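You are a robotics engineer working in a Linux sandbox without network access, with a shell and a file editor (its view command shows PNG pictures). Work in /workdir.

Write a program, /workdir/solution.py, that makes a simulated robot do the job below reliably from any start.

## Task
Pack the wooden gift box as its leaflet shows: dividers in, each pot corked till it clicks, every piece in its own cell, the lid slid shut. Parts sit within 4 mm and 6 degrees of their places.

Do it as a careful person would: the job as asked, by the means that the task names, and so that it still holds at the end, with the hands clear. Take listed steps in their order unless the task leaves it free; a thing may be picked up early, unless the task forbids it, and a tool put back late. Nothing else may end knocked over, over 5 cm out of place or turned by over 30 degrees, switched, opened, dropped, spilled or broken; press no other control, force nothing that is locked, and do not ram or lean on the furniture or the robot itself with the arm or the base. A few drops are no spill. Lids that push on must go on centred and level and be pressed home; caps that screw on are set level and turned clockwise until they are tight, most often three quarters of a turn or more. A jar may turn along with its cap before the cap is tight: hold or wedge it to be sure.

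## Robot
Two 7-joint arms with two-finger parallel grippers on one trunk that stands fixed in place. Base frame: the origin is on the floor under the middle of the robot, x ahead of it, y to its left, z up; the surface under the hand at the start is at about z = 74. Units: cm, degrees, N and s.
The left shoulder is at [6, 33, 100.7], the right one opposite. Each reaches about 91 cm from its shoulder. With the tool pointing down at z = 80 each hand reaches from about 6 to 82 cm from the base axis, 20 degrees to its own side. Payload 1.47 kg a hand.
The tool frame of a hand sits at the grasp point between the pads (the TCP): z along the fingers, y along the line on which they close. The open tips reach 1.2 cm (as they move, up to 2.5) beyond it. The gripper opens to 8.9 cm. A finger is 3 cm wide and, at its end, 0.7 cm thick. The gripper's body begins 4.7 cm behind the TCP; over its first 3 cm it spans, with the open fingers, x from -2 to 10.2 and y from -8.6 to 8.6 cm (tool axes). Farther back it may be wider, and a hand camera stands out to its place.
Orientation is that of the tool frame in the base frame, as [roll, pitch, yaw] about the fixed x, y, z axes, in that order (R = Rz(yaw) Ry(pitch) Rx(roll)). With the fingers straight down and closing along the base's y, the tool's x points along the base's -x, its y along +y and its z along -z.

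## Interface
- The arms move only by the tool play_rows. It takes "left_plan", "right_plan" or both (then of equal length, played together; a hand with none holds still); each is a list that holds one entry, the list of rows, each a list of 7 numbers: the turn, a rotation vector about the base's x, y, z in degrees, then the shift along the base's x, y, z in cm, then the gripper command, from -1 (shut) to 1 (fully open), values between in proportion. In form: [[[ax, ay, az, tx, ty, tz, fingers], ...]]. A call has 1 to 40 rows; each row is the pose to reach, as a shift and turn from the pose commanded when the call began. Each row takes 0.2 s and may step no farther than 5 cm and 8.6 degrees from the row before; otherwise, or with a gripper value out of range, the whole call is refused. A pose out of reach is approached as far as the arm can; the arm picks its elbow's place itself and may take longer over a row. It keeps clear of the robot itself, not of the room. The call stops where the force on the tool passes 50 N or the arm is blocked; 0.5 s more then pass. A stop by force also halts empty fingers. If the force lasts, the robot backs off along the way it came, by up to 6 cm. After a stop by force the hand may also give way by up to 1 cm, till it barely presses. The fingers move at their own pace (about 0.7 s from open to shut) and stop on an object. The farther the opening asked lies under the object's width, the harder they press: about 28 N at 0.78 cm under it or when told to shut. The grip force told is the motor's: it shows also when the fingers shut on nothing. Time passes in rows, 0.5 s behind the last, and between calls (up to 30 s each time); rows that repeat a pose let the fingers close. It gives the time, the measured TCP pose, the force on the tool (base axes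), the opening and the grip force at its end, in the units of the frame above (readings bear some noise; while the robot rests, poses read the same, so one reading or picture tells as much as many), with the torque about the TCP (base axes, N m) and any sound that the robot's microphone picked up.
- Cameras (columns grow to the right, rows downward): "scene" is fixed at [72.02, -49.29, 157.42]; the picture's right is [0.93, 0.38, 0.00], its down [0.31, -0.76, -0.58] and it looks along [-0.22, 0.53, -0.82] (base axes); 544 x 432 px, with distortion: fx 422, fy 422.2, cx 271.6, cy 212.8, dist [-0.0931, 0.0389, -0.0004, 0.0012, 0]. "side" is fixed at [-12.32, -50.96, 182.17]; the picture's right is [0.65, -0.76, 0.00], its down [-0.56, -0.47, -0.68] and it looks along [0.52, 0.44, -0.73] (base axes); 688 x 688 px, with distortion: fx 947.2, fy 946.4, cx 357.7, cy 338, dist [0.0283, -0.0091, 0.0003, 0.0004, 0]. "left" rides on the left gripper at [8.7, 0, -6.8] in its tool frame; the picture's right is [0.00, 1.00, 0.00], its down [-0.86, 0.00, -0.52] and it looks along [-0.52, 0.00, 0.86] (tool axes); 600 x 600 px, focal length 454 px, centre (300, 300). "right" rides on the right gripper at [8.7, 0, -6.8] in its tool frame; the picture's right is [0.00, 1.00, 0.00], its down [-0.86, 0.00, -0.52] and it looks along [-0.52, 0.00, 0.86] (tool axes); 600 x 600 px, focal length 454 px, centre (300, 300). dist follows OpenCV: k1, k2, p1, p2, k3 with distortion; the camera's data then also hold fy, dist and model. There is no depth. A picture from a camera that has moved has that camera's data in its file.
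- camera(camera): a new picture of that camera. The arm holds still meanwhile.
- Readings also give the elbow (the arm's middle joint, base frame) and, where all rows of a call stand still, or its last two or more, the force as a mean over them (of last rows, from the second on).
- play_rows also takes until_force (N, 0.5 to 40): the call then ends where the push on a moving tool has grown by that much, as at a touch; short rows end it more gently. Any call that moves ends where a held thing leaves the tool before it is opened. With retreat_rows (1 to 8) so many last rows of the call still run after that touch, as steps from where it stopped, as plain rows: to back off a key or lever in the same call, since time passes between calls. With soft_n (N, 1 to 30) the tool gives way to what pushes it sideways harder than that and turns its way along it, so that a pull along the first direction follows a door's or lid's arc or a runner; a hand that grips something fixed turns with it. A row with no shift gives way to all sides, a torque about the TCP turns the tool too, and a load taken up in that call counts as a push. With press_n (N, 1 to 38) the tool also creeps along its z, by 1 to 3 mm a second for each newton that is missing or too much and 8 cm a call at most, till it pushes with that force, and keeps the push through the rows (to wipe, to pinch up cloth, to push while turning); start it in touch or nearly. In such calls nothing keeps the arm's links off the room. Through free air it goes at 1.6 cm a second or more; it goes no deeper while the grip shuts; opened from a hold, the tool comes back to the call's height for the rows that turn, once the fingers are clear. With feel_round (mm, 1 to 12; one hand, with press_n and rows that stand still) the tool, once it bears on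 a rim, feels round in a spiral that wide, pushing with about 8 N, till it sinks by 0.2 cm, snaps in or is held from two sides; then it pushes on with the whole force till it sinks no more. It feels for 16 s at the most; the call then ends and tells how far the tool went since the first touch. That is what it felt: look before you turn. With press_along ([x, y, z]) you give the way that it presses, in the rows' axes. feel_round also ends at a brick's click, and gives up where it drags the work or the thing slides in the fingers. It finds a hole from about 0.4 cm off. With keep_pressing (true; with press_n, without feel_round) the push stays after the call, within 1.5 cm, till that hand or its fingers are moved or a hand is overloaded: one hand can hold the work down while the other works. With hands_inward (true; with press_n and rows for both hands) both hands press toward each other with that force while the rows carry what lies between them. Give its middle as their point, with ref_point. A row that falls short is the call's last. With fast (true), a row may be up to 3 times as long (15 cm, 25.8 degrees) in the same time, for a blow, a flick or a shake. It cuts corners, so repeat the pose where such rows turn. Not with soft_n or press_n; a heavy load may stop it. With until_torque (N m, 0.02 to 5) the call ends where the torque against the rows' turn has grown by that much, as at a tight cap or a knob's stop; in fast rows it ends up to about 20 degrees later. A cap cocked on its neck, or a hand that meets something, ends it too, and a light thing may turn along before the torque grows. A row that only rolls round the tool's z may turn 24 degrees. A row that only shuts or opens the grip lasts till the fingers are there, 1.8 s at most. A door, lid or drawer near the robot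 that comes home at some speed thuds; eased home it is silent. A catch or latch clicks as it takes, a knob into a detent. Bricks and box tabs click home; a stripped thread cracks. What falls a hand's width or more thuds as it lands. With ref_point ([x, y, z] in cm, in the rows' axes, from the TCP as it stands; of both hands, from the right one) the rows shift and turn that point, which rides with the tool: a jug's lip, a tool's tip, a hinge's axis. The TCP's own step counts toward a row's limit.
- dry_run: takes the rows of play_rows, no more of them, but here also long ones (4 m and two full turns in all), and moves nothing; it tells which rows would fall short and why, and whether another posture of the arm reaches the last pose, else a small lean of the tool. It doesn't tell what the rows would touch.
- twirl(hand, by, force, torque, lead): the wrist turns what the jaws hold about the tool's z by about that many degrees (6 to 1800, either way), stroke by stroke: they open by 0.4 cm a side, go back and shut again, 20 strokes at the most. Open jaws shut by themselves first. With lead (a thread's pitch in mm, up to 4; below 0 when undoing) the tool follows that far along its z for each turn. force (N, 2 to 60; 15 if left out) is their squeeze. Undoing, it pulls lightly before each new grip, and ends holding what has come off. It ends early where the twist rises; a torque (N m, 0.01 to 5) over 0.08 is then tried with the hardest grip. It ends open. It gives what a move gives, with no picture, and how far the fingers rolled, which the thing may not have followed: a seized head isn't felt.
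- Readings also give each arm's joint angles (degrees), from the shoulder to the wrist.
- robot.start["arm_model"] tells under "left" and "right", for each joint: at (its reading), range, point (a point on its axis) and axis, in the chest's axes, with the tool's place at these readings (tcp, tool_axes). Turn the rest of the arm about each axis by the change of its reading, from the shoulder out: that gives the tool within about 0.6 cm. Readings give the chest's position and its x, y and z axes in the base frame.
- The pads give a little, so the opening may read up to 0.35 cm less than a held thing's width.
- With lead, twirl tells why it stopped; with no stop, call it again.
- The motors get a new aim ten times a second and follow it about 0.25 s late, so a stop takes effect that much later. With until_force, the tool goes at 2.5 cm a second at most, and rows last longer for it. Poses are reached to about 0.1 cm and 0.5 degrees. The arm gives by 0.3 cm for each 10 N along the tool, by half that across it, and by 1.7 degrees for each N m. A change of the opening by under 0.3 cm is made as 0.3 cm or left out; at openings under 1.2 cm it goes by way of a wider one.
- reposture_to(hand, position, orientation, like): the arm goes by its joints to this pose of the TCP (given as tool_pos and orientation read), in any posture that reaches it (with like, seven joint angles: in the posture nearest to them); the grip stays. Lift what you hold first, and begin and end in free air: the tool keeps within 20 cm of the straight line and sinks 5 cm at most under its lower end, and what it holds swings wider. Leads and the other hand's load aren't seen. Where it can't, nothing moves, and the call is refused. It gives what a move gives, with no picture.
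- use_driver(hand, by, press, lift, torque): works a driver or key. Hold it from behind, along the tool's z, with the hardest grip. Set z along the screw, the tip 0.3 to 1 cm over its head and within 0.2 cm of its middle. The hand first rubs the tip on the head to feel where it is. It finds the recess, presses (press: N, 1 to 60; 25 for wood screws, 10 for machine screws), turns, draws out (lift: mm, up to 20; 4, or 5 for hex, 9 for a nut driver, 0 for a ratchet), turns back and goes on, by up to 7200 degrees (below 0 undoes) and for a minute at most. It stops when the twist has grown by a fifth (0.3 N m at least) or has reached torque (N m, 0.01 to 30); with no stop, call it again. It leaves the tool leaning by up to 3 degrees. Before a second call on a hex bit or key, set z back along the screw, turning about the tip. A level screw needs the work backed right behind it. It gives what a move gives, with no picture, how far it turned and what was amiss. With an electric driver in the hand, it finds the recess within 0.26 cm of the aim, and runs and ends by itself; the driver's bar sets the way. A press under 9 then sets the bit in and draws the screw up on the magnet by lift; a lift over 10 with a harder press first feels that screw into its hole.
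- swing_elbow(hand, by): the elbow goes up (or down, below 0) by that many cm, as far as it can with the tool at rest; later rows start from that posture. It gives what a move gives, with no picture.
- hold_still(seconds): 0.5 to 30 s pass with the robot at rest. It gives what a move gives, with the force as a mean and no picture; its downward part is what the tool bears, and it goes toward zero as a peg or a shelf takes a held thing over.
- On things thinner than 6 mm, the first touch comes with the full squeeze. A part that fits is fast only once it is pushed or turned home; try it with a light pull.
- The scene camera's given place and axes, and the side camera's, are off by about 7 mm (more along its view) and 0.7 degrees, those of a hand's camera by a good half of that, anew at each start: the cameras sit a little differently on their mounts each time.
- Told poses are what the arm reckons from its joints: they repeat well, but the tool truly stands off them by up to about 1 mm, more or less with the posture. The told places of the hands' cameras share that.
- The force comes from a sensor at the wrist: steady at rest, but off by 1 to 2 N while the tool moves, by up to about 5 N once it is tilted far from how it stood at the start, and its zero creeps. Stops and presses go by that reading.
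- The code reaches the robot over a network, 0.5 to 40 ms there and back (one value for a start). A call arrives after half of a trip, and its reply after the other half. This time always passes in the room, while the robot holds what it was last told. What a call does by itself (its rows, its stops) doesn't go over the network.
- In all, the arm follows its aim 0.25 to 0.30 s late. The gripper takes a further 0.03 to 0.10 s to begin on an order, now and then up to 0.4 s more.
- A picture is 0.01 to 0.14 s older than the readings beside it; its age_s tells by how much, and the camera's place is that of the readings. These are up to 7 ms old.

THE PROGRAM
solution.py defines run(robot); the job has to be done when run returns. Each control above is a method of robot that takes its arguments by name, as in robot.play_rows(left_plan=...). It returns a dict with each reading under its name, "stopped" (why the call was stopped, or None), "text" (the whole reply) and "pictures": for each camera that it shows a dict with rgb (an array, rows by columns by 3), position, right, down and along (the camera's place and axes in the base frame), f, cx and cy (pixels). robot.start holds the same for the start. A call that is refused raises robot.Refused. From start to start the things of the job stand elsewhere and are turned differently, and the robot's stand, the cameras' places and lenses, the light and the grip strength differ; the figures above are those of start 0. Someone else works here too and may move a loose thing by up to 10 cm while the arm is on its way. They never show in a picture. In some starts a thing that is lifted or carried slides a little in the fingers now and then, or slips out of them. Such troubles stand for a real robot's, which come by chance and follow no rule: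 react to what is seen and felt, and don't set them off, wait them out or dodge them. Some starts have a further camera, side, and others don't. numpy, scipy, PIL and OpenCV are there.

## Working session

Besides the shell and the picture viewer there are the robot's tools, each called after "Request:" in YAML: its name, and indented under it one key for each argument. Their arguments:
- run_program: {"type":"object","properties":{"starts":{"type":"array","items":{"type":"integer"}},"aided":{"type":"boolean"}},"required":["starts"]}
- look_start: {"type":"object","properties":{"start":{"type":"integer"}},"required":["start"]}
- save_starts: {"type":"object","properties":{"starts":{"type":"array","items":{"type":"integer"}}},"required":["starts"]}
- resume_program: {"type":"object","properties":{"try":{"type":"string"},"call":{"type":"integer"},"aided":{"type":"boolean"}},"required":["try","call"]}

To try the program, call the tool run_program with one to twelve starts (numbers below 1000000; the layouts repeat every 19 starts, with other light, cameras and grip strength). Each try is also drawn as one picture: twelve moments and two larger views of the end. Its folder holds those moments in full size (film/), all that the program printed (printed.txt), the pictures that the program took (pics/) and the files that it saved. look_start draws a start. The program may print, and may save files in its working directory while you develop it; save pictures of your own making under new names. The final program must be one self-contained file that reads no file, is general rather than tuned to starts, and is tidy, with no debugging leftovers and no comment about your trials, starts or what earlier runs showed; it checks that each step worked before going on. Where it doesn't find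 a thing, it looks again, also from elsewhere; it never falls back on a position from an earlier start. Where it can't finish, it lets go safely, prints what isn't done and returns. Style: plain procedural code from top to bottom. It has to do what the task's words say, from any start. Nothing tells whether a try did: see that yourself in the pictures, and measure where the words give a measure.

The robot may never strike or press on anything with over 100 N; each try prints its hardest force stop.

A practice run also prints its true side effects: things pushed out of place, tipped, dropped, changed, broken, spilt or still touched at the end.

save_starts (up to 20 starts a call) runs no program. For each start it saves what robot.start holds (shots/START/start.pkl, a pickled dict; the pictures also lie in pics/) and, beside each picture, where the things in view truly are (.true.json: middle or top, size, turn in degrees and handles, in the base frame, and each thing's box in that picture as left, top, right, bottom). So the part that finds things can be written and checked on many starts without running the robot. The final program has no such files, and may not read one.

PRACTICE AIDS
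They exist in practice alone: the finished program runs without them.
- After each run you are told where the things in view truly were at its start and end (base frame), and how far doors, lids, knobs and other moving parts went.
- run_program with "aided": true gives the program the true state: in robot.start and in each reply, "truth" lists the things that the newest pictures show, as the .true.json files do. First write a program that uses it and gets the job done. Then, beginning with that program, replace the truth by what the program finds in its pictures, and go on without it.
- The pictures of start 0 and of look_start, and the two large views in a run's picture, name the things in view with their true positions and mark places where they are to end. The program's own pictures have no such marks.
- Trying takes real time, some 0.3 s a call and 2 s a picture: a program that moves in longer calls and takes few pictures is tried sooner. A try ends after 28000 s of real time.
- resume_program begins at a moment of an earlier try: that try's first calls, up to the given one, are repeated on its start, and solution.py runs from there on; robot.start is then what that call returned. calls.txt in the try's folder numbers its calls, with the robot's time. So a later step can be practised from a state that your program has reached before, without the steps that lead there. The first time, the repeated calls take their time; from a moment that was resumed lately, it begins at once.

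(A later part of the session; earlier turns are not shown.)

```bash
cd /workdir && cat src/a_head.py src/b_shapes.py
```

```text
"""Pack the wooden gift box: dividers, corked pots, burner and match holder, then the lid.

Lengths are in cm, angles in degrees, poses are 4 x 4 matrices in the base frame.
"""
import contextlib
import itertools

import cv2
import numpy as np
from scipy import ndimage
from scipy.optimize import least_squares
from scipy.spatial.transform import Rotation

TABLE = 74.0
SIDE = {'left': 1, 'right': -1}
UP = np.array([0.0, 0.0, 1.0])


# ---------------------------------------------------------------- poses

def frame(shift=(0, 0, 0), yaw=0.0, pitch=0.0, roll=0.0):
    pose = np.eye(4)
    pose[:3, :3] = Rotation.from_euler('xyz', [roll, pitch, yaw], degrees=True).as_matrix()
    pose[:3, 3] = shift
    return pose


def apply(pose, points):
    return np.asarray(points, float) @ pose[:3, :3].T + pose[:3, 3]


def inverse(pose):
    return np.linalg.inv(pose)


def shifted(pose, shift):
    return frame(shift) @ pose


def nudged(pose, step):
    """The pose turned about its origin by the rotation vector step[:3] and shifted by step[3:]."""
    moved = pose.copy()
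    moved[:3, :3] = Rotation.from_rotvec(step[:3], degrees=True).as_matrix() @ pose[:3, :3]
    moved[:3, 3] += step[3:]
    return moved


def step_between(a, b):
    turn = Rotation.from_matrix(b[:3, :3] @ a[:3, :3].T).as_rotvec(degrees=True)
    return np.r_[turn, b[:3, 3] - a[:3, 3]]


def distance(a, b):
    return np.linalg.norm(a[:3, 3] - b[:3, 3])


def is_near(a, b, shift, turn):
    return distance(a, b) < shift and np.linalg.norm(step_between(a, b)[:3]) < turn


def tilt(pose):
    return np.degrees(np.arccos(np.clip(pose[2, 2], -1, 1)))


def heading(vector):
    return np.degrees(np.arctan2(vector[1], vector[0]))


def wrap(angle):
    return (angle + 180) % 360 - 180


def lattice(*axes):
    return np.array(list(itertools.product(*axes)), float)


# ---------------------------------------------------------------- shapes
# A shape has convex parts (points, colour), the main one first, and further edges (start, end, open side).

# Against the colour of the table: hue, its half width, and the least saturation in a thing's middle and at its
# outline, where glossy things fade.
COLOURS = {'red': (-8, 14, 0.45, 0.3), 'green': (-130, 21, 0.22, 0.15), 'purple': (42, 23, 0.22, 0.15),
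           'blue': (95, 28, 0.16, 0.12), 'yellow': (-65, 12, 0.6, 0.36), 'cork': (-40, 15, 0.36, 0.3),
           'wood': (-52, 17, 0.42, 0.42), 'ply': (-49, 12, 0.38, 0.36), 'cream': (-48, 23, 0.22, 0.22)}
POTS = ('red', 'green', 'yellow', 'purple')
LENGTH = {'long': 15.5, 'short': 10.2}
DIVIDER_HEIGHT, CORKED_HEIGHT = 3.4, 5.85
BOX_FLOOR, RIB_TOP, DIVIDER_TOP, BOX_SILL, BOX_TOP = 0.6, 3.3, 4.0, 6.6, 7.48
HANDLE = 7.6
# Where the notches of a divider are, and its upright pose in the axes of the same divider lying flat.
NOTCHES = {'long': lattice((-2.65, 2.65), [0], (2.3, 2.6, 2.9)), 'short': lattice([0], [0], (0.5, 0.8, 1.1))}
LAID = frame((0, -DIVIDER_HEIGHT / 2, 0.15), roll=-90)


def block(xs, ys, zs):
    return lattice(xs, ys, zs)


def bounds(shape):
    points = np.vstack([points for points, _ in shape['parts']])
    return points.min(axis=0), points.max(axis=0)


def heights(shape, pose):
    """How far over the table the shape begins and ends at this pose."""
    z = np.concatenate([apply(pose, points)[:, 2] for points, _ in shape['parts']]) - TABLE
    return z.min(), z.max()


def turned(*profile):
    """Rings round the z axis, one for each (radius, height)."""
    angle = np.radians(np.arange(0, 360, 7.5))
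    return np.vstack([np.c_[r * np.cos(angle), r * np.sin(angle), np.full(48, z)] for r, z in profile])


def tip(width):
    """How far the finger tips reach beyond the TCP at this opening."""
    return np.sqrt(5.5 ** 2 - (width / 2 - 0.9) ** 2) - 3.054


def divider_part(kind, y=0.0, z=0.0):
    return block((-LENGTH[kind] / 2, LENGTH[kind] / 2), (y - 0.15, y + 0.15), (z, z + DIVIDER_HEIGHT)), 'ply'


def make_shapes():
    pot = turned((2.15, 0), (2.21, 0.3), (2.21, 2.95), (1.64, 4.4))
    stand = block((-2.6, 2.6), (-5.1, 5.1), (0, 1.3)), 'cork'
    parts = {
        'cork': [(turned((1.37, 0.7), (1.37, 2.08)), 'cork'), (turned((1.0, 0), (1.15, 0.3), (1.15, 0.7)), 'plug')],
        'burner': [(turned((2.12, 0), (2.15, 0.3), (0.9, 1.1)), 'yellow'), (turned((0.55, 1.1), (0.55, 3)), 'yellow'),
                   (turned((0.55, 3), (1.35, 4), (1.33, 5.6)), 'yellow')],
        'match holder': [(turned((2.15, 0), (2.15, 2.2), (1.85, 2.7)), 'blue'),
                         (turned((1.31, 2.7), (1.31, 5.2), (1.15, 5.6)), 'matches')],
        'stand': [stand],
        'rack': [stand, *(divider_part(kind, y, 0.4) for kind, y in (('short', -3.6), ('short', 0), ('long', 3.6)))],
        'box': [(np.vstack([block((-8.7, 8.7), (-6.04, 6.04), (0, BOX_SILL)),
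                            block((-8.7, 6.5), (-6.04, 6.04), [BOX_TOP])]), 'wood')],
        'lid': [(block((-8.4, 6.74), (-5.2, 5.2), [0.33]), 'cream'),
                (block((6.8, 8.4), (-2.5, 2.5), (0.3, 2.1)), 'cork')],
    }
    for kind in LENGTH:
        parts[kind] = [divider_part(kind)]
        parts[kind + ' flat'] = [(apply(LAID, divider_part(kind)[0]), 'ply')]
    for colour in POTS:
        parts[colour + ' pot'] = [(pot, colour)]
        parts[colour + ' corked'] = [(pot, colour), (turned((1.37, 4.45), (1.37, 5.83)), 'cork')]
    shapes = {name: {'parts': parts[name], 'edges': []} for name in parts}
    for side in (1, -1):
        shapes['box']['edges'].append(((-7.8, side * 5.15, BOX_TOP), (7.3, side * 5.15, BOX_TOP), (0, -side, 0)))
        shapes['lid']['edges'].append(((-7.2, side * 4.57, 0.33), (5.6, side * 4.57, 0.33), (0, 0, 0)))
    shapes['box']['edges'] += [((-8.2, -4.8, BOX_TOP), (-8.2, 4.8, BOX_TOP), (0.1, 0, 0)),
                               ((7.8, -4.8, BOX_SILL), (7.8, 4.8, BOX_SILL), (-0.1, 0, 0))]
    shapes['lid']['edges'] += [((x, -4.3, 0.33), (x, 4.3, 0.33), (0, 0, 0)) for x in (-7.57, 5.91)]
    return shapes


SHAPES = make_shapes()
ROUND = {name for name in SHAPES if len(SHAPES[name]['parts'][0][0]) > 48}

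BOX_WALLS = [block((-8.7, 8.7), (-6.04, 6.04), (0, BOX_FLOOR)),
             block((-8.7, 8.7), (5.15, 6.04), (0, BOX_TOP)), block((-8.7, 8.7), (-6.04, -5.15), (0, BOX_TOP)),
             block((-8.7, -7.8), (-6.04, 6.04), (0, BOX_TOP)), block((7.8, 8.7), (-6.04, 6.04), (0, BOX_SILL))]

# For each kind of shape: the height of the finger tips over its foot, and its width there.
GRIPS = {'cork': (0.7, 2.74), 'pot': (1.2, 4.4), 'corked': (4.55, 2.74), 'burner': (3.3, 2.75), 'holder': (3.3, 2.6),
         'long': (1.3, 0.3), 'short': (1.3, 0.3), 'flat': (0.02, 3.4), 'lid': (0.5, 1.6), 'box': (6.3, 0.9)}
# For a round thing that has fallen over: its width, and how far along it the fingers go from its top and its foot.
BANDS = {'cork': [(2.74, 0.25, 1.85)], 'pot': [(4.4, 0.8, 3.3)], 'corked': [(4.4, 0.8, 3.3), (2.74, 4.55, None)],
         'burner': [(2.75, 3.3, None), (4.3, None, 1.5)], 'holder': [(4.3, 0.3, 2.6), (2.6, 3.0, None)]}
# Where the dividers stand in their rack.
SLOTS = {'long divider': 3.6, 'first short divider': 0, 'second short divider': -3.6}
# Where each piece goes, in the box's axes (x points to the end where the lid enters), in the leaflet's order.
DIVIDERS = {'long divider': (0, 0), 'first short divider': (-2.65, 90), 'second short divider': (2.65, 90)}
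CELLS = {'red pot': (-5.3, 2.65), 'green pot': (5.3, 2.65), 'burner': (0, -2.65), 'match holder': (0, 2.65),
         'yellow pot': (-5.3, -2.65), 'purple pot': (5.3, -2.65)}
# The lid's middle along the box: when it is shut, when its far edge is on the sill, and when it rests on the rims.
LID_SHUT, LID_OUT, LID_REST = 0.25, 16.65, -1.5
```

```bash
cd /workdir && cat src/c_see.py
```

```text
# ---------------------------------------------------------------- pictures

def ramp(value, width):
    return np.clip(value / width + 0.5, 0, 1)


def likeness(colour, sample, at_outline=False):
    """How much samples of a view's tint have this colour, from 0 to 1."""
    red, blue, light = sample[..., 0], sample[..., 1], sample[..., 2]
    if colour == 'table':
        return ramp(0.13 - abs(red), 0.06) * ramp(0.17 - abs(blue + 0.1), 0.06) * ramp(light + 0.8 - 2 * blue, 0.2)
    if colour == 'matches':
        return ramp(red - 0.15, 0.1)
    if colour == 'plug':
        return likeness('cork', sample, at_outline) * ramp(light + 0.55, 0.7)
    hue, half, *least = COLOURS[colour]
    saturation, off = np.hypot(red, blue), abs(wrap(np.degrees(np.arctan2(blue, red)) - hue))
    like = ramp(half + at_outline * 25 * (0.8 - saturation).clip(0, 0.3) - off, 10)
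    like *= ramp(saturation - least[at_outline], 0.14)
    if colour == 'cream':
        return like * ramp(0.62 - saturation, 0.1) * ramp(light + 0.1, 0.3)
    return like * ramp(0.66 - saturation, 0.08) if colour == 'ply' else like


def log_colour(rgb):
    return np.log(cv2.GaussianBlur(rgb.astype(np.float32), (0, 0), 0.9) + 6)


def table_colour(pictures):
    """The lit table is the bluer half of all that is neither dark nor strongly coloured."""
    pixels = np.vstack([log_colour(picture['rgb'])[:380:4, ::4].reshape(-1, 3) for picture in pictures])
    blueness = pixels[:, 2] - pixels[:, 0]
    pixels = pixels[(pixels[:, 1] > np.percentile(pixels[:, 1], 60) - 0.3) & (blueness > 0.05)]
    blueness = pixels[:, 2] - pixels[:, 0]
    return np.median(pixels[blueness >= np.median(blueness)], axis=0)


def make_view(picture, tool, width, lens):
    """A picture with its tint against the table and the camera's true pose."""
    camera = np.eye(4)
    camera[:3] = np.c_[picture['right'], picture['down'], picture['along'], picture['position']]
    log = log_colour(picture['rgb']) - lens['table']
    tint = np.dstack([log[..., 0] - log[..., 1], log[..., 2] - log[..., 1], log[..., 1], np.ones_like(log[..., 1])])
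    return {'rgb': cv2.GaussianBlur(picture['rgb'].astype(np.float32), (0, 0), 0.7), 'tint': tint,
            'camera': camera @ lens['mount'], 'focal': picture['f'], 'tool': tool, 'width': width,
            'centre': np.array([picture['cx'], picture['cy']]) - 0.5}


def project(view, points):
    local = (points - view['camera'][:3, 3]) @ view['camera'][:3, :3]
    return local[..., :2] / np.maximum(local[..., 2:], 0.5) * view['focal'] + view['centre']


def sample(image, uv):
    flat = uv.reshape(-1, uv.shape[-2], 2).astype(np.float32)
    return cv2.remap(image, flat, None, cv2.INTER_LINEAR).reshape(*uv.shape[:-1], -1)


def blank(view, points, margin=4):
    """Mark as unseen what lies behind the convex body round these points."""
    hull = cv2.convexHull(project(view, points).round().astype(np.int32))
    cv2.fillConvexPoly(view['tint'], hull, (0, 0, 0, 0))
    cv2.polylines(view['tint'], [hull], True, (0, 0, 0, 0), 2 * margin)


def blank_shape(view, shape, pose, margin=5):
    for points, _ in shape['parts']:
        blank(view, apply(pose, points), margin)


def blank_front(view, points, place):
    """Mark as unseen what lies behind that part of a convex body which is on the camera's side of the place."""
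    ahead = (points - place)[:, :2] @ (view['camera'][:3, 3] - place)[:2]
    front, back = points[ahead > 0], points[ahead <= 0]
    if len(front) and points[:, 2].max() > place[2] - 0.5:
        share = ahead[ahead > 0, None] / (ahead[ahead > 0, None] - ahead[ahead <= 0])
        cuts = front[:, None] + share[..., None] * (back - front[:, None])
        blank(view, np.vstack([front, cuts.reshape(-1, 3)]), 2)


def blank_fingers(view, margin):
    reach, half = tip(view['width']), view['width'] / 2
    for side in (1, -1):
        for xs, ys, zs in (((-1.5, 1.5), (0, 0.65), (0, -3.8)), ((-1.3, 1.3), (0, 1.25), (-1.5, -5.2)),
                           ((-1.6, 1.6), (0.3, 1.9), (-3.2, -5.2)), ((-1.6, 1.6), (0.3, 4.0), (-4.4, -7))):
            blank(view, apply(view['tool'], block(xs, side * (half + np.array(ys)), reach + np.array(zs))), margin)


def silhouette(view, shape, pose):
    """For each part: points on its outline (in the shape's axes), their outward normals in the picture, its colour."""
    found, covers, side = [], [], (view['camera'] - pose)[:3, 3] @ pose[:3, 2]
    for points, colour in sorted(shape['parts'], key=lambda part: -side * part[0][:, 2].max()):
        uv = project(view, apply(pose, points))
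        corner = cv2.convexHull(uv.astype(np.float32), returnPoints=False)[:, 0]
        sides = uv[np.roll(corner, -1)] - uv[corner]
        lengths = np.linalg.norm(sides, axis=1) + 1e-9
        normals = sides[:, ::-1] * [1, -1] / lengths[:, None]
        count = int(np.clip(lengths.sum() / 5, 12, 120))
        along = (np.arange(count) + 0.5) / count * lengths.sum()
        k = np.searchsorted(np.cumsum(lengths), along)
        rest = ((np.cumsum(lengths)[k] - along) / lengths[k])[:, None]
        spots = points[corner[k]] * rest + points[np.roll(corner, -1)[k]] * (1 - rest)
        free = np.ones(count, bool)
        for cover_normals, cover_offsets in covers:
            free &= (project(view, apply(pose, spots)) @ cover_normals.T - cover_offsets).max(axis=1) > 2
        covers.append((normals, (uv[corner] * normals).sum(axis=1)))
        if free.any():
            found.append((spots[free], normals[k][free], colour))
    return found


def edge_points(view, shape, pose):
    """Points with normals on the silhouette and on those further edges that hide what lies behind them."""
    found = [(spots, normals) for spots, normals, _ in silhouette(view, shape, pose)]
    eye = apply(inverse(pose), view['camera'][:3, 3])
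    for start, end, open_side in shape['edges']:
        if (eye - start) @ open_side < 0.25 * (eye[2] - start[2]) or not any(open_side):
            ends = project(view, apply(pose, [start, end]))
            length = np.linalg.norm(ends[1] - ends[0]) + 1e-9
            spots = np.linspace(start, end, int(np.clip(length / 6, 4, 24)))
            found.append((spots, np.tile((ends[1] - ends[0])[::-1] * [1, -1] / length, (len(spots), 1))))
    return np.vstack([f[0] for f in found]), np.vstack([f[1] for f in found])


def agreement(views, shape, pose, steps, gap):
    """For each step from the pose: how far the parts' colours end on their outlines, from 0 to 1."""
    turns = Rotation.from_rotvec(steps[:, :3], degrees=True).as_matrix() @ pose[:3, :3]
    total, seen, count = np.zeros(len(steps)), np.zeros(len(steps)), 1e-9
    for view in views:
        for spots, normals, colour in silhouette(view, shape, pose):
            depth = (apply(pose, spots) - view['camera'][:3, 3]) @ view['camera'][:3, 2]
            reach = np.maximum(2.0, gap * view['focal'] / np.maximum(depth, 5))[:, None]
            uv = project(view, spots @ turns.transpose(0, 2, 1) + (pose[:3, 3] + steps[:, 3:])[:, None])
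            inner, outer = sample(view['tint'], uv - reach * normals), sample(view['tint'], uv + reach * normals)
            shown = (inner[..., 3] > 0.99) & (outer[..., 3] > 0.99)
            total += ((likeness(colour, inner, True) - likeness(colour, outer, True)) * shown).sum(axis=1)
            seen += shown.sum(axis=1)
            count += len(spots) / len(views)
    return total / np.maximum(seen + 0.03 * count, 0.3 * count)


def search(views, shape, pose, freedom):
    """The pose, within one unit of each row of freedom, whose outline agrees best with the views; near is better."""
    for span, gap in ((1, 0.3), (0.3, 0.1)):
        amounts = lattice(*[np.linspace(-span, span, 9)] * len(freedom))
        steps = amounts @ freedom
        score = agreement(views, shape, pose, steps, gap) - 0.06 * np.linalg.norm(amounts, axis=1)
        best = score > score.max() - 0.01
        middle = np.linalg.norm(steps - steps[best].mean(axis=0), axis=1)
        pose = nudged(pose, steps[np.where(best, middle, np.inf).argmin()])
    return pose


def edge_hits(view, shape, pose, reach):
    """Edge points of the shape, their normals, and where along these the picture changes most; also how many show."""
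    spots, normals = edge_points(view, shape, pose)
    uv, offsets = project(view, apply(pose, spots)), np.arange(-reach - 1, reach + 1.01, 0.25)
    line = uv[:, None] + offsets[:, None] * normals[:, None]
    profile = sum(sample(view['rgb'], line + k * normals[:, None, ::-1] * [1, -1]) for k in (-2, -1, 0, 1, 2)) / 5
    change = np.linalg.norm(profile[:, 8:] - profile[:, :-8], axis=2)
    offsets, peak = offsets[4:-4], change.argmax(axis=1)
    weight = (change - 0.8 * change.max(axis=1, keepdims=True)).clip(0) * (abs(offsets - offsets[peak, None]) < 2)
    hits = uv + ((weight @ offsets) / (weight.sum(axis=1) + 1e-9))[:, None] * normals
    shown = sample(view['tint'], line)[..., 3].min(axis=1) > 0.99
    clear = shown & (peak > 0) & (peak < len(offsets) - 1) & (change.max(axis=1) > 7)
    return spots[clear], normals[clear], hits[clear], shown.sum()


def misses(view, pose, found):
    spots, normals, hits, _ = found
    return ((project(view, apply(pose, spots)) - hits) * normals).sum(axis=1)


def refine(views, shape, pose, freedom):
    """Draw the shape's edges onto those in the views. Returns the pose and the share of edge points met."""
    amounts = np.zeros(len(freedom))
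    for reach in (4, 2.5, 2):
        found = [edge_hits(view, shape, nudged(pose, amounts @ freedom), reach) for view in views]

        def errors(trial):
            moved = nudged(pose, trial @ freedom)
            return np.concatenate([misses(view, moved, f) for view, f in zip(views, found)] + [trial * 0.5])
        result = least_squares(errors, amounts, loss='cauchy', f_scale=0.6, xtol=1e-4, ftol=1e-4)
        amounts = result.x
    met = (abs(result.fun[:-len(freedom)]) < 1).sum() / (sum(f[3] for f in found) + 5)
    return nudged(pose, amounts @ freedom), met


def on_table(span, turn=0.0):
    """The freedom to slide on the table by span and to turn there by turn."""
    rows = [[0, 0, 0, span, 0, 0], [0, 0, 0, 0, span, 0]] + [[0, 0, turn, 0, 0, 0]] * bool(turn)
    return np.array(rows, float)


def fit(views, shape, pose, freedom):
    """The best pose near the given one, with a score from 0 to 1 for its colours and its edges."""
    found = [refine(views, shape, start, freedom) for start in (pose, search(views, shape, pose, freedom))]
    return max(((pose, (agreement(views, shape, pose, np.zeros((1, 6)), 0.18)[0] + met) / 2) for pose, met in found),
               key=lambda entry: entry[1])


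def calibrate(views, box):
    """Fit the mount of one hand's camera and the box's pose together. Returns both and the share of edges met."""
    shape, slide = SHAPES['box'], on_table(1, 1)
    values = np.zeros(9)
    for span, reach in ((1.6, 2), (0.5, 2), (0, 4), (0, 2.5), (0, 2)):
        found = []
        for view in views:
            view = {**view, 'camera': view['camera'] @ nudged(np.eye(4), values[:6])}
            pose = nudged(box, values[6:] @ slide)
            if span:
                pose = search([view], shape, pose, np.eye(6)[3:] * span)
                pose, _ = refine([view], shape, pose, np.diag([1, 1, 1, 0.5, 0.5, 0.5]))
            found.append(edge_hits(view, shape, pose, reach))

        def errors(trial):
            mount, pose = nudged(np.eye(4), trial[:6]), nudged(box, trial[6:] @ slide)
            return np.concatenate([misses({**view, 'camera': view['camera'] @ mount}, pose, f)
                                   for view, f in zip(views, found)] + [trial * 0.5])
        result = least_squares(errors, values, loss='cauchy', f_scale=2 if span else 0.6, ftol=1e-5)
        values = result.x
    met = (abs(result.fun[:-9]) < 1).sum() / (sum(f[3] for f in found) + 50)
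    return nudged(np.eye(4), values[:6]), nudged(box, values[6:] @ slide), met


# ---------------------------------------------------------------- finding things on the table

CELL = 0.4
# What marks a large thing from above: a colour, its height, and the width of the band in which it shows.
PLAN_LOOK = {'box': ('wood', 4.7, 2.5), 'lid': ('cream', 0.33, 0.8), 'rack': ('ply', 2.1, 0.8),
             'long flat': ('ply', 0.3, 1.3), 'short flat': ('ply', 0.3, 1.3)}
GRID = np.stack(np.meshgrid(np.arange(16, 96, CELL), np.arange(-64, 64, CELL), indexing='ij'), axis=-1)


def disc(cells):
    return (np.hypot(*np.mgrid[-cells:cells + 1, -cells:cells + 1]) <= cells + 0.3).astype(np.uint8)


def from_above(views, colour, height):
    """On the grid at this height over the table: the sum of the views' likeness to the colour, and their number."""
    points = np.dstack([GRID, np.full(GRID.shape[:2], TABLE + height)])
    total, count = np.zeros((2, *GRID.shape[:2]), np.float32)
    for view in views:
        tint = sample(view['tint'], project(view, points))
        total += likeness(colour, tint) * (tint[..., 3] > 0.99)
        count += tint[..., 3] > 0.99
    return total, count


def stencil(shape, colour, yaw, band):
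    """A filter that answers to the parts of this colour: a band inside their footprint less a band outside."""
    size = int((max(np.hypot(p[:, 0], p[:, 1]).max() for p, _ in shape['parts']) + 2 * band) / CELL) + 1
    inside = np.zeros((2 * size + 1, 2 * size + 1), np.uint8)
    for points in (p for p, part_colour in shape['parts'] if part_colour == colour):
        corners = (apply(frame(yaw=yaw), points)[:, 1::-1] / CELL + size) * 16
        cv2.fillConvexPoly(inside, cv2.convexHull(corners.round().astype(np.int32)), 1, shift=4)
    inner = (inside > 0) & (ndimage.distance_transform_edt(inside) * CELL <= band)
    outer = (inside == 0) & (ndimage.distance_transform_edt(1 - inside) * CELL <= band + CELL)
    return (inner / inner.sum() - outer / outer.sum()).astype(np.float32)


def candidates(views, name, count, lift=0.0):
    """Rough poses, so far over the table, of the places that look most like this shape from above, with their merit."""
    shape = SHAPES[name]
    colour, height, band = PLAN_LOOK.get(name, (shape['parts'][0][1], 1.2, 1.5))
    total, seen = from_above(views, colour, height + lift)
    like = total / np.maximum(seen, 1)
    yaws = [0] if name in ROUND else np.arange(0, 360 if name == 'rack' else 180, 6)
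    answers = np.array([cv2.filter2D(like, -1, stencil(shape, colour, yaw, band), borderType=cv2.BORDER_CONSTANT)
                        for yaw in yaws])
    best = answers.max(axis=0)
    peaks = np.argwhere((best == ndimage.maximum_filter(best, 9)) & (best > 0.12))
    peaks = sorted(map(tuple, peaks), key=lambda at: -best[at])[:count]
    return [(frame((*GRID[at], TABLE + lift), yaws[answers[:, at[0], at[1]].argmax()]), best[at]) for at in peaks]


def best_views(views, shape, pose, count=4):
    """The views that show most of the shape, from close by and from above."""
    points = apply(pose, np.vstack([p[::max(1, len(p) // 12)] for p, _ in shape['parts']]))

    def worth(view):
        shown = (sample(view['tint'], project(view, points))[:, 3] > 0.99).mean()
        away = view['camera'][:3, 3] - pose[:3, 3]
        return shown ** 2 * away[2] ** 2 / np.linalg.norm(away) ** 2.5
    return sorted(views, key=worth)[-count:]


def judge(views, shape, pose, freedom):
    """Fit in all views, then score each on its own, as they differ a little; the worst is left out."""
    pose, _ = fit(views, shape, pose, freedom)
    scores = sorted(fit([view], shape, pose, on_table(0.3))[1] for view in views)
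    return pose, np.mean(scores[len(scores) > 2:])


def find(views, name, count=3, known=()):
    """The fits of the upright shape at its candidate places and known ones, as (pose, score), the best first."""
    shape, found = SHAPES[name], []
    flipped = {'box': [frame(yaw=180)], 'rack': [frame(yaw=180)], 'lid': [frame((-1.66, 0, 0), 180)]}.get(name, [])
    for rough in [pose for pose, _ in candidates(views, name, count)] + list(known):
        near = best_views(views, shape, rough)
        for flip in [frame(), *flipped]:
            found.append(judge(near, shape, rough @ flip, on_table(1.2, 0 if name in ROUND else 6)))
    return sorted(found, key=lambda f: -f[1])


def blobs(views, colour, count):
    """The places, up to the height of the box, where the views agree on a small ball of this colour."""
    levels, ball = np.arange(0.8, 10, 1.2), disc(3).astype(np.float32)
    layers = [from_above(views, colour, height) for height in levels]
    like = np.array([cv2.filter2D(total / (seen + 0.5), -1, ball / ball.sum()) for total, seen in layers])
    like -= 0.7 * np.array([cv2.blur(layer, (23, 23)) for layer in like])
    peaks = np.argwhere((like == ndimage.maximum_filter(like, (15, 11, 11))) & (like > 0.1))
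    peaks = sorted(map(tuple, peaks), key=lambda at: -like[at])[:count]
    return [np.array([*GRID[at[1:]], TABLE + levels[at[0]]]) for at in peaks]


def middle_of(shape):
    """The middle of the shape's parts of the main colour."""
    return np.mean(bounds({'parts': [part for part in shape['parts'] if part[1] == shape['parts'][0][1]]}), axis=0)


def axis_turns():
    """Turns that point a round thing's axis in all directions, the level ones more finely."""
    return [frame(yaw=yaw, pitch=pitch) for pitch, count in ((0, 1), (30, 8), (60, 12), (94, 18), (120, 12), (150, 8), (180, 1))
            for yaw in np.linspace(0, 360, count, endpoint=False)]


def fit_tumbled(views, shape, point, turns):
    """The best pose of a shape that lies near the point, turned about like one of the turns, and its score."""
    middle = middle_of(shape)
    shape = {'parts': [(points - middle, colour) for points, colour in shape['parts']],
             'edges': [(start - middle, end - middle, open_side) for start, end, open_side in shape['edges']]}
    across, found = np.linspace(-1.6, 1.6, 7), []

    def polished(pose):
        pose, met = refine(views, shape, pose, np.diag([5, 5, 5, 0.5, 0.5, 0.5]))
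        score = (agreement(views, shape, pose, np.zeros((1, 6)), 0.15)[0] + met) / 2
        return pose, score + min(0, heights(shape, pose)[0] + 0.2) / 2
    for pose in (shifted(turn, point) for turn in turns):
        steps = lattice([0], [0], [0], across, across, [-heights(shape, pose)[0], -1, 0, 1, 2])
        steps = steps[steps[:, 5] >= steps[0, 5]]
        pose = nudged(pose, steps[agreement(views, shape, pose, steps, 0.4).argmax()])
        found.append(polished(search(views, shape, pose, np.eye(6)[3:] * 0.5)))
    for pose, _ in sorted(found, key=lambda entry: -entry[1])[:6]:
        turning = np.c_[pose[:3, :3].T, np.zeros((3, 3))] * 10
        found += [polished(pose), polished(search(views, shape, search(views, shape, pose, turning), np.eye(6)[3:] * 0.5))]
    pose, score = max(found, key=lambda entry: entry[1])
    return pose @ frame(-middle), score


def settled(shape, pose):
    """The measured pose of a round thing, on the table and on one of its ends if it nearly is."""
    slope, middle = tilt(pose), middle_of(shape)
    if min(slope, 180 - slope) < 12:
        slope = 180 * round(slope / 180)
    pose = frame(apply(pose, middle), heading(pose[:3, 2]), slope) @ frame(-middle)
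    gap = heights(shape, pose)[0]
    return shifted(pose, -gap * UP) if gap < 0.4 else pose


def raised_candidates(views, name, count):
    """The best rough poses of a flat thing at any height up to the top of the box, apart from each other."""
    found = [entry for lift in np.arange(0, 8, 1.25) for entry in candidates(views, name, count, lift)]
    poses = [pose for pose, _ in sorted(found, key=lambda entry: -entry[1])]
    return [pose for k, pose in enumerate(poses) if all(distance(pose, better) > 5 for better in poses[:k])][:count]


def levelled(shape, pose):
    """The measured pose of a flat thing, level on the table if it nearly is."""
    level, corners = frame((*pose[:2, 3], TABLE), heading(pose[:3, 0])), SHAPES[shape]['parts'][0][0]
    return level if np.linalg.norm(apply(pose, corners) - apply(level, corners), axis=1).max() < 0.38 else pose


def notch_contrast(views, kind, upright):
    """How much the places of the notches differ from the wood beside them, if the divider has this upright pose."""
    def contrast(view, along):
        spots = [project(view, apply(upright, NOTCHES[kind] + (along + aside, 0, 0))) for aside in (0, -0.6, 0.6)]
        notch, before, after = (sample(view['tint'], uv) for uv in spots)
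        shown = np.minimum(before[:, 3], after[:, 3]) > 0.99
        return (shown * np.linalg.norm(notch - (before + after) / 2, axis=1)).mean()
    return sum(max(contrast(view, along) for along in np.linspace(-0.3, 0.3, 7)) for view in views)
```

```bash
cd /workdir && cat src/d_arm.py src/g_box.py
```

```text
# ---------------------------------------------------------------- the arms

STATE = {}
OPEN = 8.9
HIGH = TABLE + 17


class Trouble(Exception):
    """A step did not go as planned, and the table has to be looked at anew."""


def call(control, **arguments):
    """Use one of the robot's moving controls, and note its readings and any sound."""
    reply = getattr(STATE['robot'], control)(**arguments)
    STATE['reply'] = reply
    STATE['heard'] += str(reply.get('heard') or '')
    return reply


def tool_pose(hand):
    roll, pitch, yaw = STATE['reply'][hand + '_orientation']
    return frame(STATE['reply'][hand + '_tool_pos'], yaw, pitch, roll)


def width_of(hand):
    return STATE['reply'][hand + '_grip_width']


def other(hand):
    return 'right' if hand == 'left' else 'left'


def free_hands():
    return [hand for hand in SIDE if hand not in STATE['held']]


def pointing_down(position, yaw, lean=0.0):
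    """A tool pose. At yaw 0 the camera is on the robot's side; a positive lean lowers the camera's side."""
    return frame(position, yaw, 180 - lean)


def raised(pose, height):
    return shifted(pose, max(0.0, height - pose[2, 3]) * UP)


def from_shoulder(hand, point):
    return np.array([point[0] - 6, point[1] - 33 * SIDE[hand]])


def wrist_roll(hand, pose):
    """The tool's yaw against the line from the shoulder, 0 to 360. The last joint cannot pass through 0."""
    return (heading(pose[:3, 1]) - 90 - heading(from_shoulder(hand, pose[:3, 3]))) % 360


def slack(hand, pose):
    """How much farther the arm could stretch at this pose; below 0 it is out of reach."""
    wrist = pose[:3, 3] - 24.7 * pose[:3, 2] - (6, 33 * SIDE[hand], 100.7)
    along = wrist @ pose[:3, 2]
    stretch = np.hypot(np.sqrt(wrist @ wrist - along ** 2) - 7.6, along)
    return min(62.6 - stretch, stretch - 20, 162 - abs(wrist_roll(hand, pose) - 180))


def reaches(hand, pose, spare=0.0):
    """Whether the arm gets to this pose from above: not bent back on itself, nor like a pose that it has refused."""
    high, outward = raised(pose, HIGH), from_shoulder(hand, pose[:3, 3])
    return (min(slack(hand, pose), slack(hand, high)) >= spare and pose[:2, 2] @ outward > -0.62 * np.hypot(*outward)
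            and not any(arm == hand and is_near(high, refused, 8, 20) for arm, refused in STATE['refused']))


def upright_posture(hand, pose):
    """Joint angles with the arm in a vertical plane and the elbow on top."""
    wrist = pose[:3, 3] - 24.7 * pose[:3, 2]
    out, rise = np.linalg.norm(from_shoulder(hand, wrist)) - 7.6, wrist[2] - 100.7
    upper, lower, span = 29.77, 35.12, min(np.hypot(out, rise), 64.0)
    lift = np.degrees(np.arctan2(out, rise) - np.arccos((upper ** 2 + span ** 2 - lower ** 2) / (2 * upper * span)))
    bend = 180 - np.degrees(np.arccos((upper ** 2 + lower ** 2 - span ** 2) / (2 * upper * lower)))
    shoulder, elbow = lift - 10.2, bend + 22.9
    angles = (-SIDE[hand] * heading(from_shoulder(hand, wrist)), shoulder, 0, elbow, 0, 180 - shoulder - elbow,
              SIDE[hand] * (wrist_roll(hand, pose) - 180))
    return [float(angle) for angle in angles]


def line(hand, start, end, stride=4.0):
    """Poses along the straight way from start to end, turning the way round that the last joint allows."""
    swing = heading(end[:3, 1]) - heading(start[:3, 1])
    bearing = heading(from_shoulder(hand, end[:3, 3])) - heading(from_shoulder(hand, start[:3, 3]))
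    swing += 360 * round((wrist_roll(hand, end) - wrist_roll(hand, start) + bearing - swing) / 360)
    swing = np.array([0, 0, swing, 0, 0, 0])
    rest = step_between(start, nudged(end, -swing))
    turn = abs(swing[2]) + np.linalg.norm(rest[:3])
    count = int(max(np.linalg.norm(rest[3:]) / stride, turn / min(7.0, 6 * stride))) + 1
    return [nudged(nudged(start, rest * k / count), swing * k / count) for k in range(1, count + 1)]


def check_load(hand):
    load = STATE['held'].get(hand)
    if load and width_of(hand) < load['width'] - min(0.4, load['width'] / 2):
        del STATE['held'][hand]
        STATE['last'][load['name']] = tool_pose(hand)[:3, 3]
        raise Trouble(f"the {load['name']} slipped out of the fingers")


def play(hand, poses, **options):
    """Move through the poses. Returns whether the move was stopped."""
    base, fingers = tool_pose(hand), 2 * STATE['opening'][hand] / OPEN - 1
    for first in range(0, len(poses), 24):
        batch = poses[first:first + 24]
        rows = [[*map(float, step_between(base, pose)), float(fingers)] for pose in batch]
        stopped = call('play_rows', **{hand + '_plan': [rows]}, **options)['stopped']
        check_load(hand)
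        if stopped:
            return True
        base = batch[-1]
    return False


def go(hand, target, stride=0.5):
    """Move to a near target, ready to stop at a touch, and make up for what the move fell short."""
    for _ in range(3):
        if is_near(tool_pose(hand), target, 0.12, 0.6):
            return
        if play(hand, line(hand, tool_pose(hand), target, stride) + [target], until_force=12):
            raise Trouble(f'the {hand} hand was stopped on its way')
    if not is_near(tool_pose(hand), target, 0.4, 2):
        raise Trouble(f'the {hand} hand fell short of its goal')


def feel(hand, target, force=6.0, stride=0.35):
    """Move towards the target until something is touched. Returns how much of the way is left."""
    start = tool_pose(hand)
    play(hand, line(hand, start, target, stride), until_force=force)
    return (target - tool_pose(hand))[:3, 3] @ (target - start)[:3, 3] / distance(start, target)


def set_fingers(hand, width):
    if width != STATE['opening'][hand]:
        STATE['opening'][hand] = width
        play(hand, [tool_pose(hand)])


def rise(hand, height=HIGH, stride=4.0):
    for _ in range(3):
        pose = tool_pose(hand)
        if pose[2, 3] > height - 0.3 or not play(hand, line(hand, pose, raised(pose, height), stride)):
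            return


def swing_to(hand, target):
    """Take the hand to a pose high over the table."""
    rise(hand, HIGH + 6 * (hand in STATE['held']))
    orientation = Rotation.from_matrix(target[:3, :3]).as_euler('xyz', degrees=True)
    try:
        call('reposture_to', hand=hand, position=target[:3, 3].tolist(), orientation=orientation.tolist(),
             like=upright_posture(hand, target))
    except STATE['robot'].Refused:
        STATE['refused'].append((hand, target))
        raise Trouble(f'the {hand} arm found no way to its goal')
    check_load(hand)


def park(hand):
    rest = pointing_down((30, 50 * SIDE[hand], TABLE + 30), 75 * SIDE[hand])
    if distance(tool_pose(hand), rest) > 2:
        swing_to(hand, rest)


# ---------------------------------------------------------------- where the box has to stand

SLANT = 22


def fixed_obstacles():
    return obstacles(*(name for name in STATE['things'] if name != 'stand'))


def divider_rests(name):
    """Poses in the box's axes at which a divider stands along a rim."""
    rims = [(-0.5, 5.6, 0), (-0.5, -5.6, 0)] + [(-8.45, 0, 90)] * ('short' in name)
    return [frame((x, y, BOX_TOP), yaw + flip) for x, y, yaw in rims for flip in (0, 180)]


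def divider_ways(name, maps, spare=0.0):
    """The ways to bring a divider into the box: its merit, the hand, its grip, its rest on a rim and its seat."""
    box, (x, yaw), ways = pose_of('box'), DIVIDERS[name], []
    holds = [(0, hand, load['grip']) for hand, load in STATE['held'].items() if load['name'] == name]
    if not holds:
        around = obstacles(*list(DIVIDERS)[:list(DIVIDERS).index(name) + 1])
        holds = [(rank(hand, pose_of(name) @ grip, width, around), hand, grip)
                 for hand in SIDE for grip, width in grips(name)]
    for (merit, hand, grip), flip in itertools.product([hold for hold in holds if hold[0] >= 0], (0, 180)):
        seat = frame((x, 0, BOX_FLOOR), yaw + flip)
        if all(reaches(hand, box @ seat @ frame(yaw=turn) @ grip, spare) for turn in (0, SLANT)):
            for rest in divider_rests(name):
                poses = [box @ place @ grip for place in (rest, seat)]
                clear = min(rank(hand, pose, 0.3, maps) for pose in poses)
                if clear > 1 and reaches(hand, poses[0], spare):
                    ease = min(6, *(slack(hand, pose) for pose in poses)) / 6 - len(line(hand, *poses)) / 25
                    ways.append((min(merit, clear) + ease, hand, grip, rest, seat))
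    return ways


def cell_poses(hand, name, maps, spare=0.0):
    """Tool poses over a cell that this hand reaches, closing along the box; their height is still to be set."""
    poses = [pose_of('box') @ pointing_down((*CELLS[name], 6.5), yaw) for yaw in (90, 270)]
    return [pose for pose in poses if reaches(hand, pose, spare) and rank(hand, pose, 1.5, maps) > 1]


def brace_poses(hand, maps, spare=0.0):
    """Tool poses at which this hand bears on the closed end of the box, with its arm on its own side."""
    box = pose_of('box')
    poses = [box @ pointing_down((-8.45, 0, BOX_TOP + tip(0)), yaw) for yaw in (0, 25, -25, 50, -50)]
    return [pose for pose in poses if box[1, 0] * SIDE[hand] < 0.1 and reaches(hand, pose, spare)
            and rank(hand, pose, 0, maps) > 2]


def lid_ways(hand, maps, spare=0.0):
    """The ways to hold the lid with which this hand can slide it in, while the other holds the box down."""
    places = [pose_of('box') @ frame((x, 0, BOX_SILL)) for x in (LID_OUT + 1, LID_OUT / 2, LID_REST)]
    points = body_points(SHAPES['lid'])
    return [(grip, width) for grip, width in grips('lid')
            if all(reaches(hand, place @ grip, spare) for place in places)
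            and all(room(maps, apply(place, np.vstack([points, apply(grip, hand_points(width))]))) > 3
                    for place in places) and brace_poses(other(hand), maps, spare)]


def box_suits(maps, spare):
    """Whether the box stands so that it can be filled or, once it is full, shut."""
    todo = [name for name in (*CELLS, *DIVIDERS) if name not in STATE['packed']]
    if not todo:
        return any(lid_ways(hand, maps, spare) for hand in SIDE)
    return all(any(cell_poses(hand, name, maps, spare) for hand in SIDE) if name in CELLS
               else divider_ways(name, maps, spare) for name in todo)


def drag_ways(source, target, maps):
    """The ways to drag the box past all that is fixed: the hand, its grip, the cells swept, the loose things there."""
    corners, loose = SHAPES['box']['parts'][0][0], loose_things()
    fixed = obstacles('box', *loose)[0] > 0
    for hand, (grip, width) in itertools.product(free_hands(), grips('box')):
        way = [source @ grip] + line(hand, source @ grip, target @ grip, 1.5)
        if all(rank(hand, pose, width, maps) > 1 for pose in [way[0], way[-1], *way[2:-1:2]]):
            cells = [footprint(apply(pose @ inverse(grip), corners)) > 0 for pose in way]
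            swept = cv2.dilate(np.any(cells, axis=0).astype(np.uint8), disc(2)) > 0
            goal = cv2.dilate(cells[-1].astype(np.uint8), disc(4)) > 0
            swept = swept & (cv2.dilate(cells[0].astype(np.uint8), disc(2)) == 0) | np.any(cells[1:], axis=0) | goal
            if not (swept & fixed).any():
                yield hand, grip, swept, [name for name in loose if (swept & loose[name]).any()]


def plan_drag(maps):
    """The cheapest drag to a place where the box suits, counting its length, its turn and the things in its way."""
    source, best, least = pose_of('box'), None, np.inf
    places = lattice(np.arange(40, 73, 2), np.arange(-30, 31, 2), np.arange(-180, 180, 12))
    lengths = np.linalg.norm(places[:, :2] - source[:2, 3], axis=1) + abs(places[:, 2]) / 8
    outline = lattice(np.linspace(-9.7, 9.7, 9), np.linspace(-7, 7, 7), [0.5])
    for length, (x, y, turn) in sorted(zip(lengths, places.tolist())):
        if length > least:
            break
        target = frame((x, y, TABLE), heading(source[:3, 0]) + turn)
        put('box', 'box', target)
        suits = overlap(maps[:1], apply(target, outline)).max() < 0 and box_suits(maps, 1.5)
        put('box', 'box', source)
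        for hand, grip, swept, names in drag_ways(source, target, maps) if suits else ():
            if length + 8 * len(names) < least:
                best, least = (target, hand, grip, swept, names), length + 8 * len(names)
    if not best:
        raise Trouble('there is no way to bring the box to a better place')
    return best


def check_box(hand):
    """Measure the box from above. Returns the views."""
    views = views_from(hand, poses_round(hand, pose_of('box')[:3, 3])[1:3])
    check_place(views, 'box', 1.5, 0.5)
    return views


def settle_box():
    """Drag the box by its wall, but only if its cells are out of reach or the lid has no room to slide in."""
    maps = fixed_obstacles()
    if box_suits(maps, 0.0):
        return
    target, hand, grip, swept, names = plan_drag(maps)
    for name in names:
        shift_thing(name, within_grasp(SIDE, grips(name)), swept)
    take(hand, 'box', grip, GRIPS['box'][1])
    stopped = play(hand, line(hand, tool_pose(hand), shifted(holding_at(hand, target), 0.1 * UP), 0.6), until_force=15)
    place = load_pose(hand)
    let_go(hand, 1.2)
    put('box', 'box', frame((*place[:2, 3], TABLE), heading(place[:3, 0])))
    if stopped:
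        raise Trouble('the box met something as it was dragged')
    check_box(hand)
```

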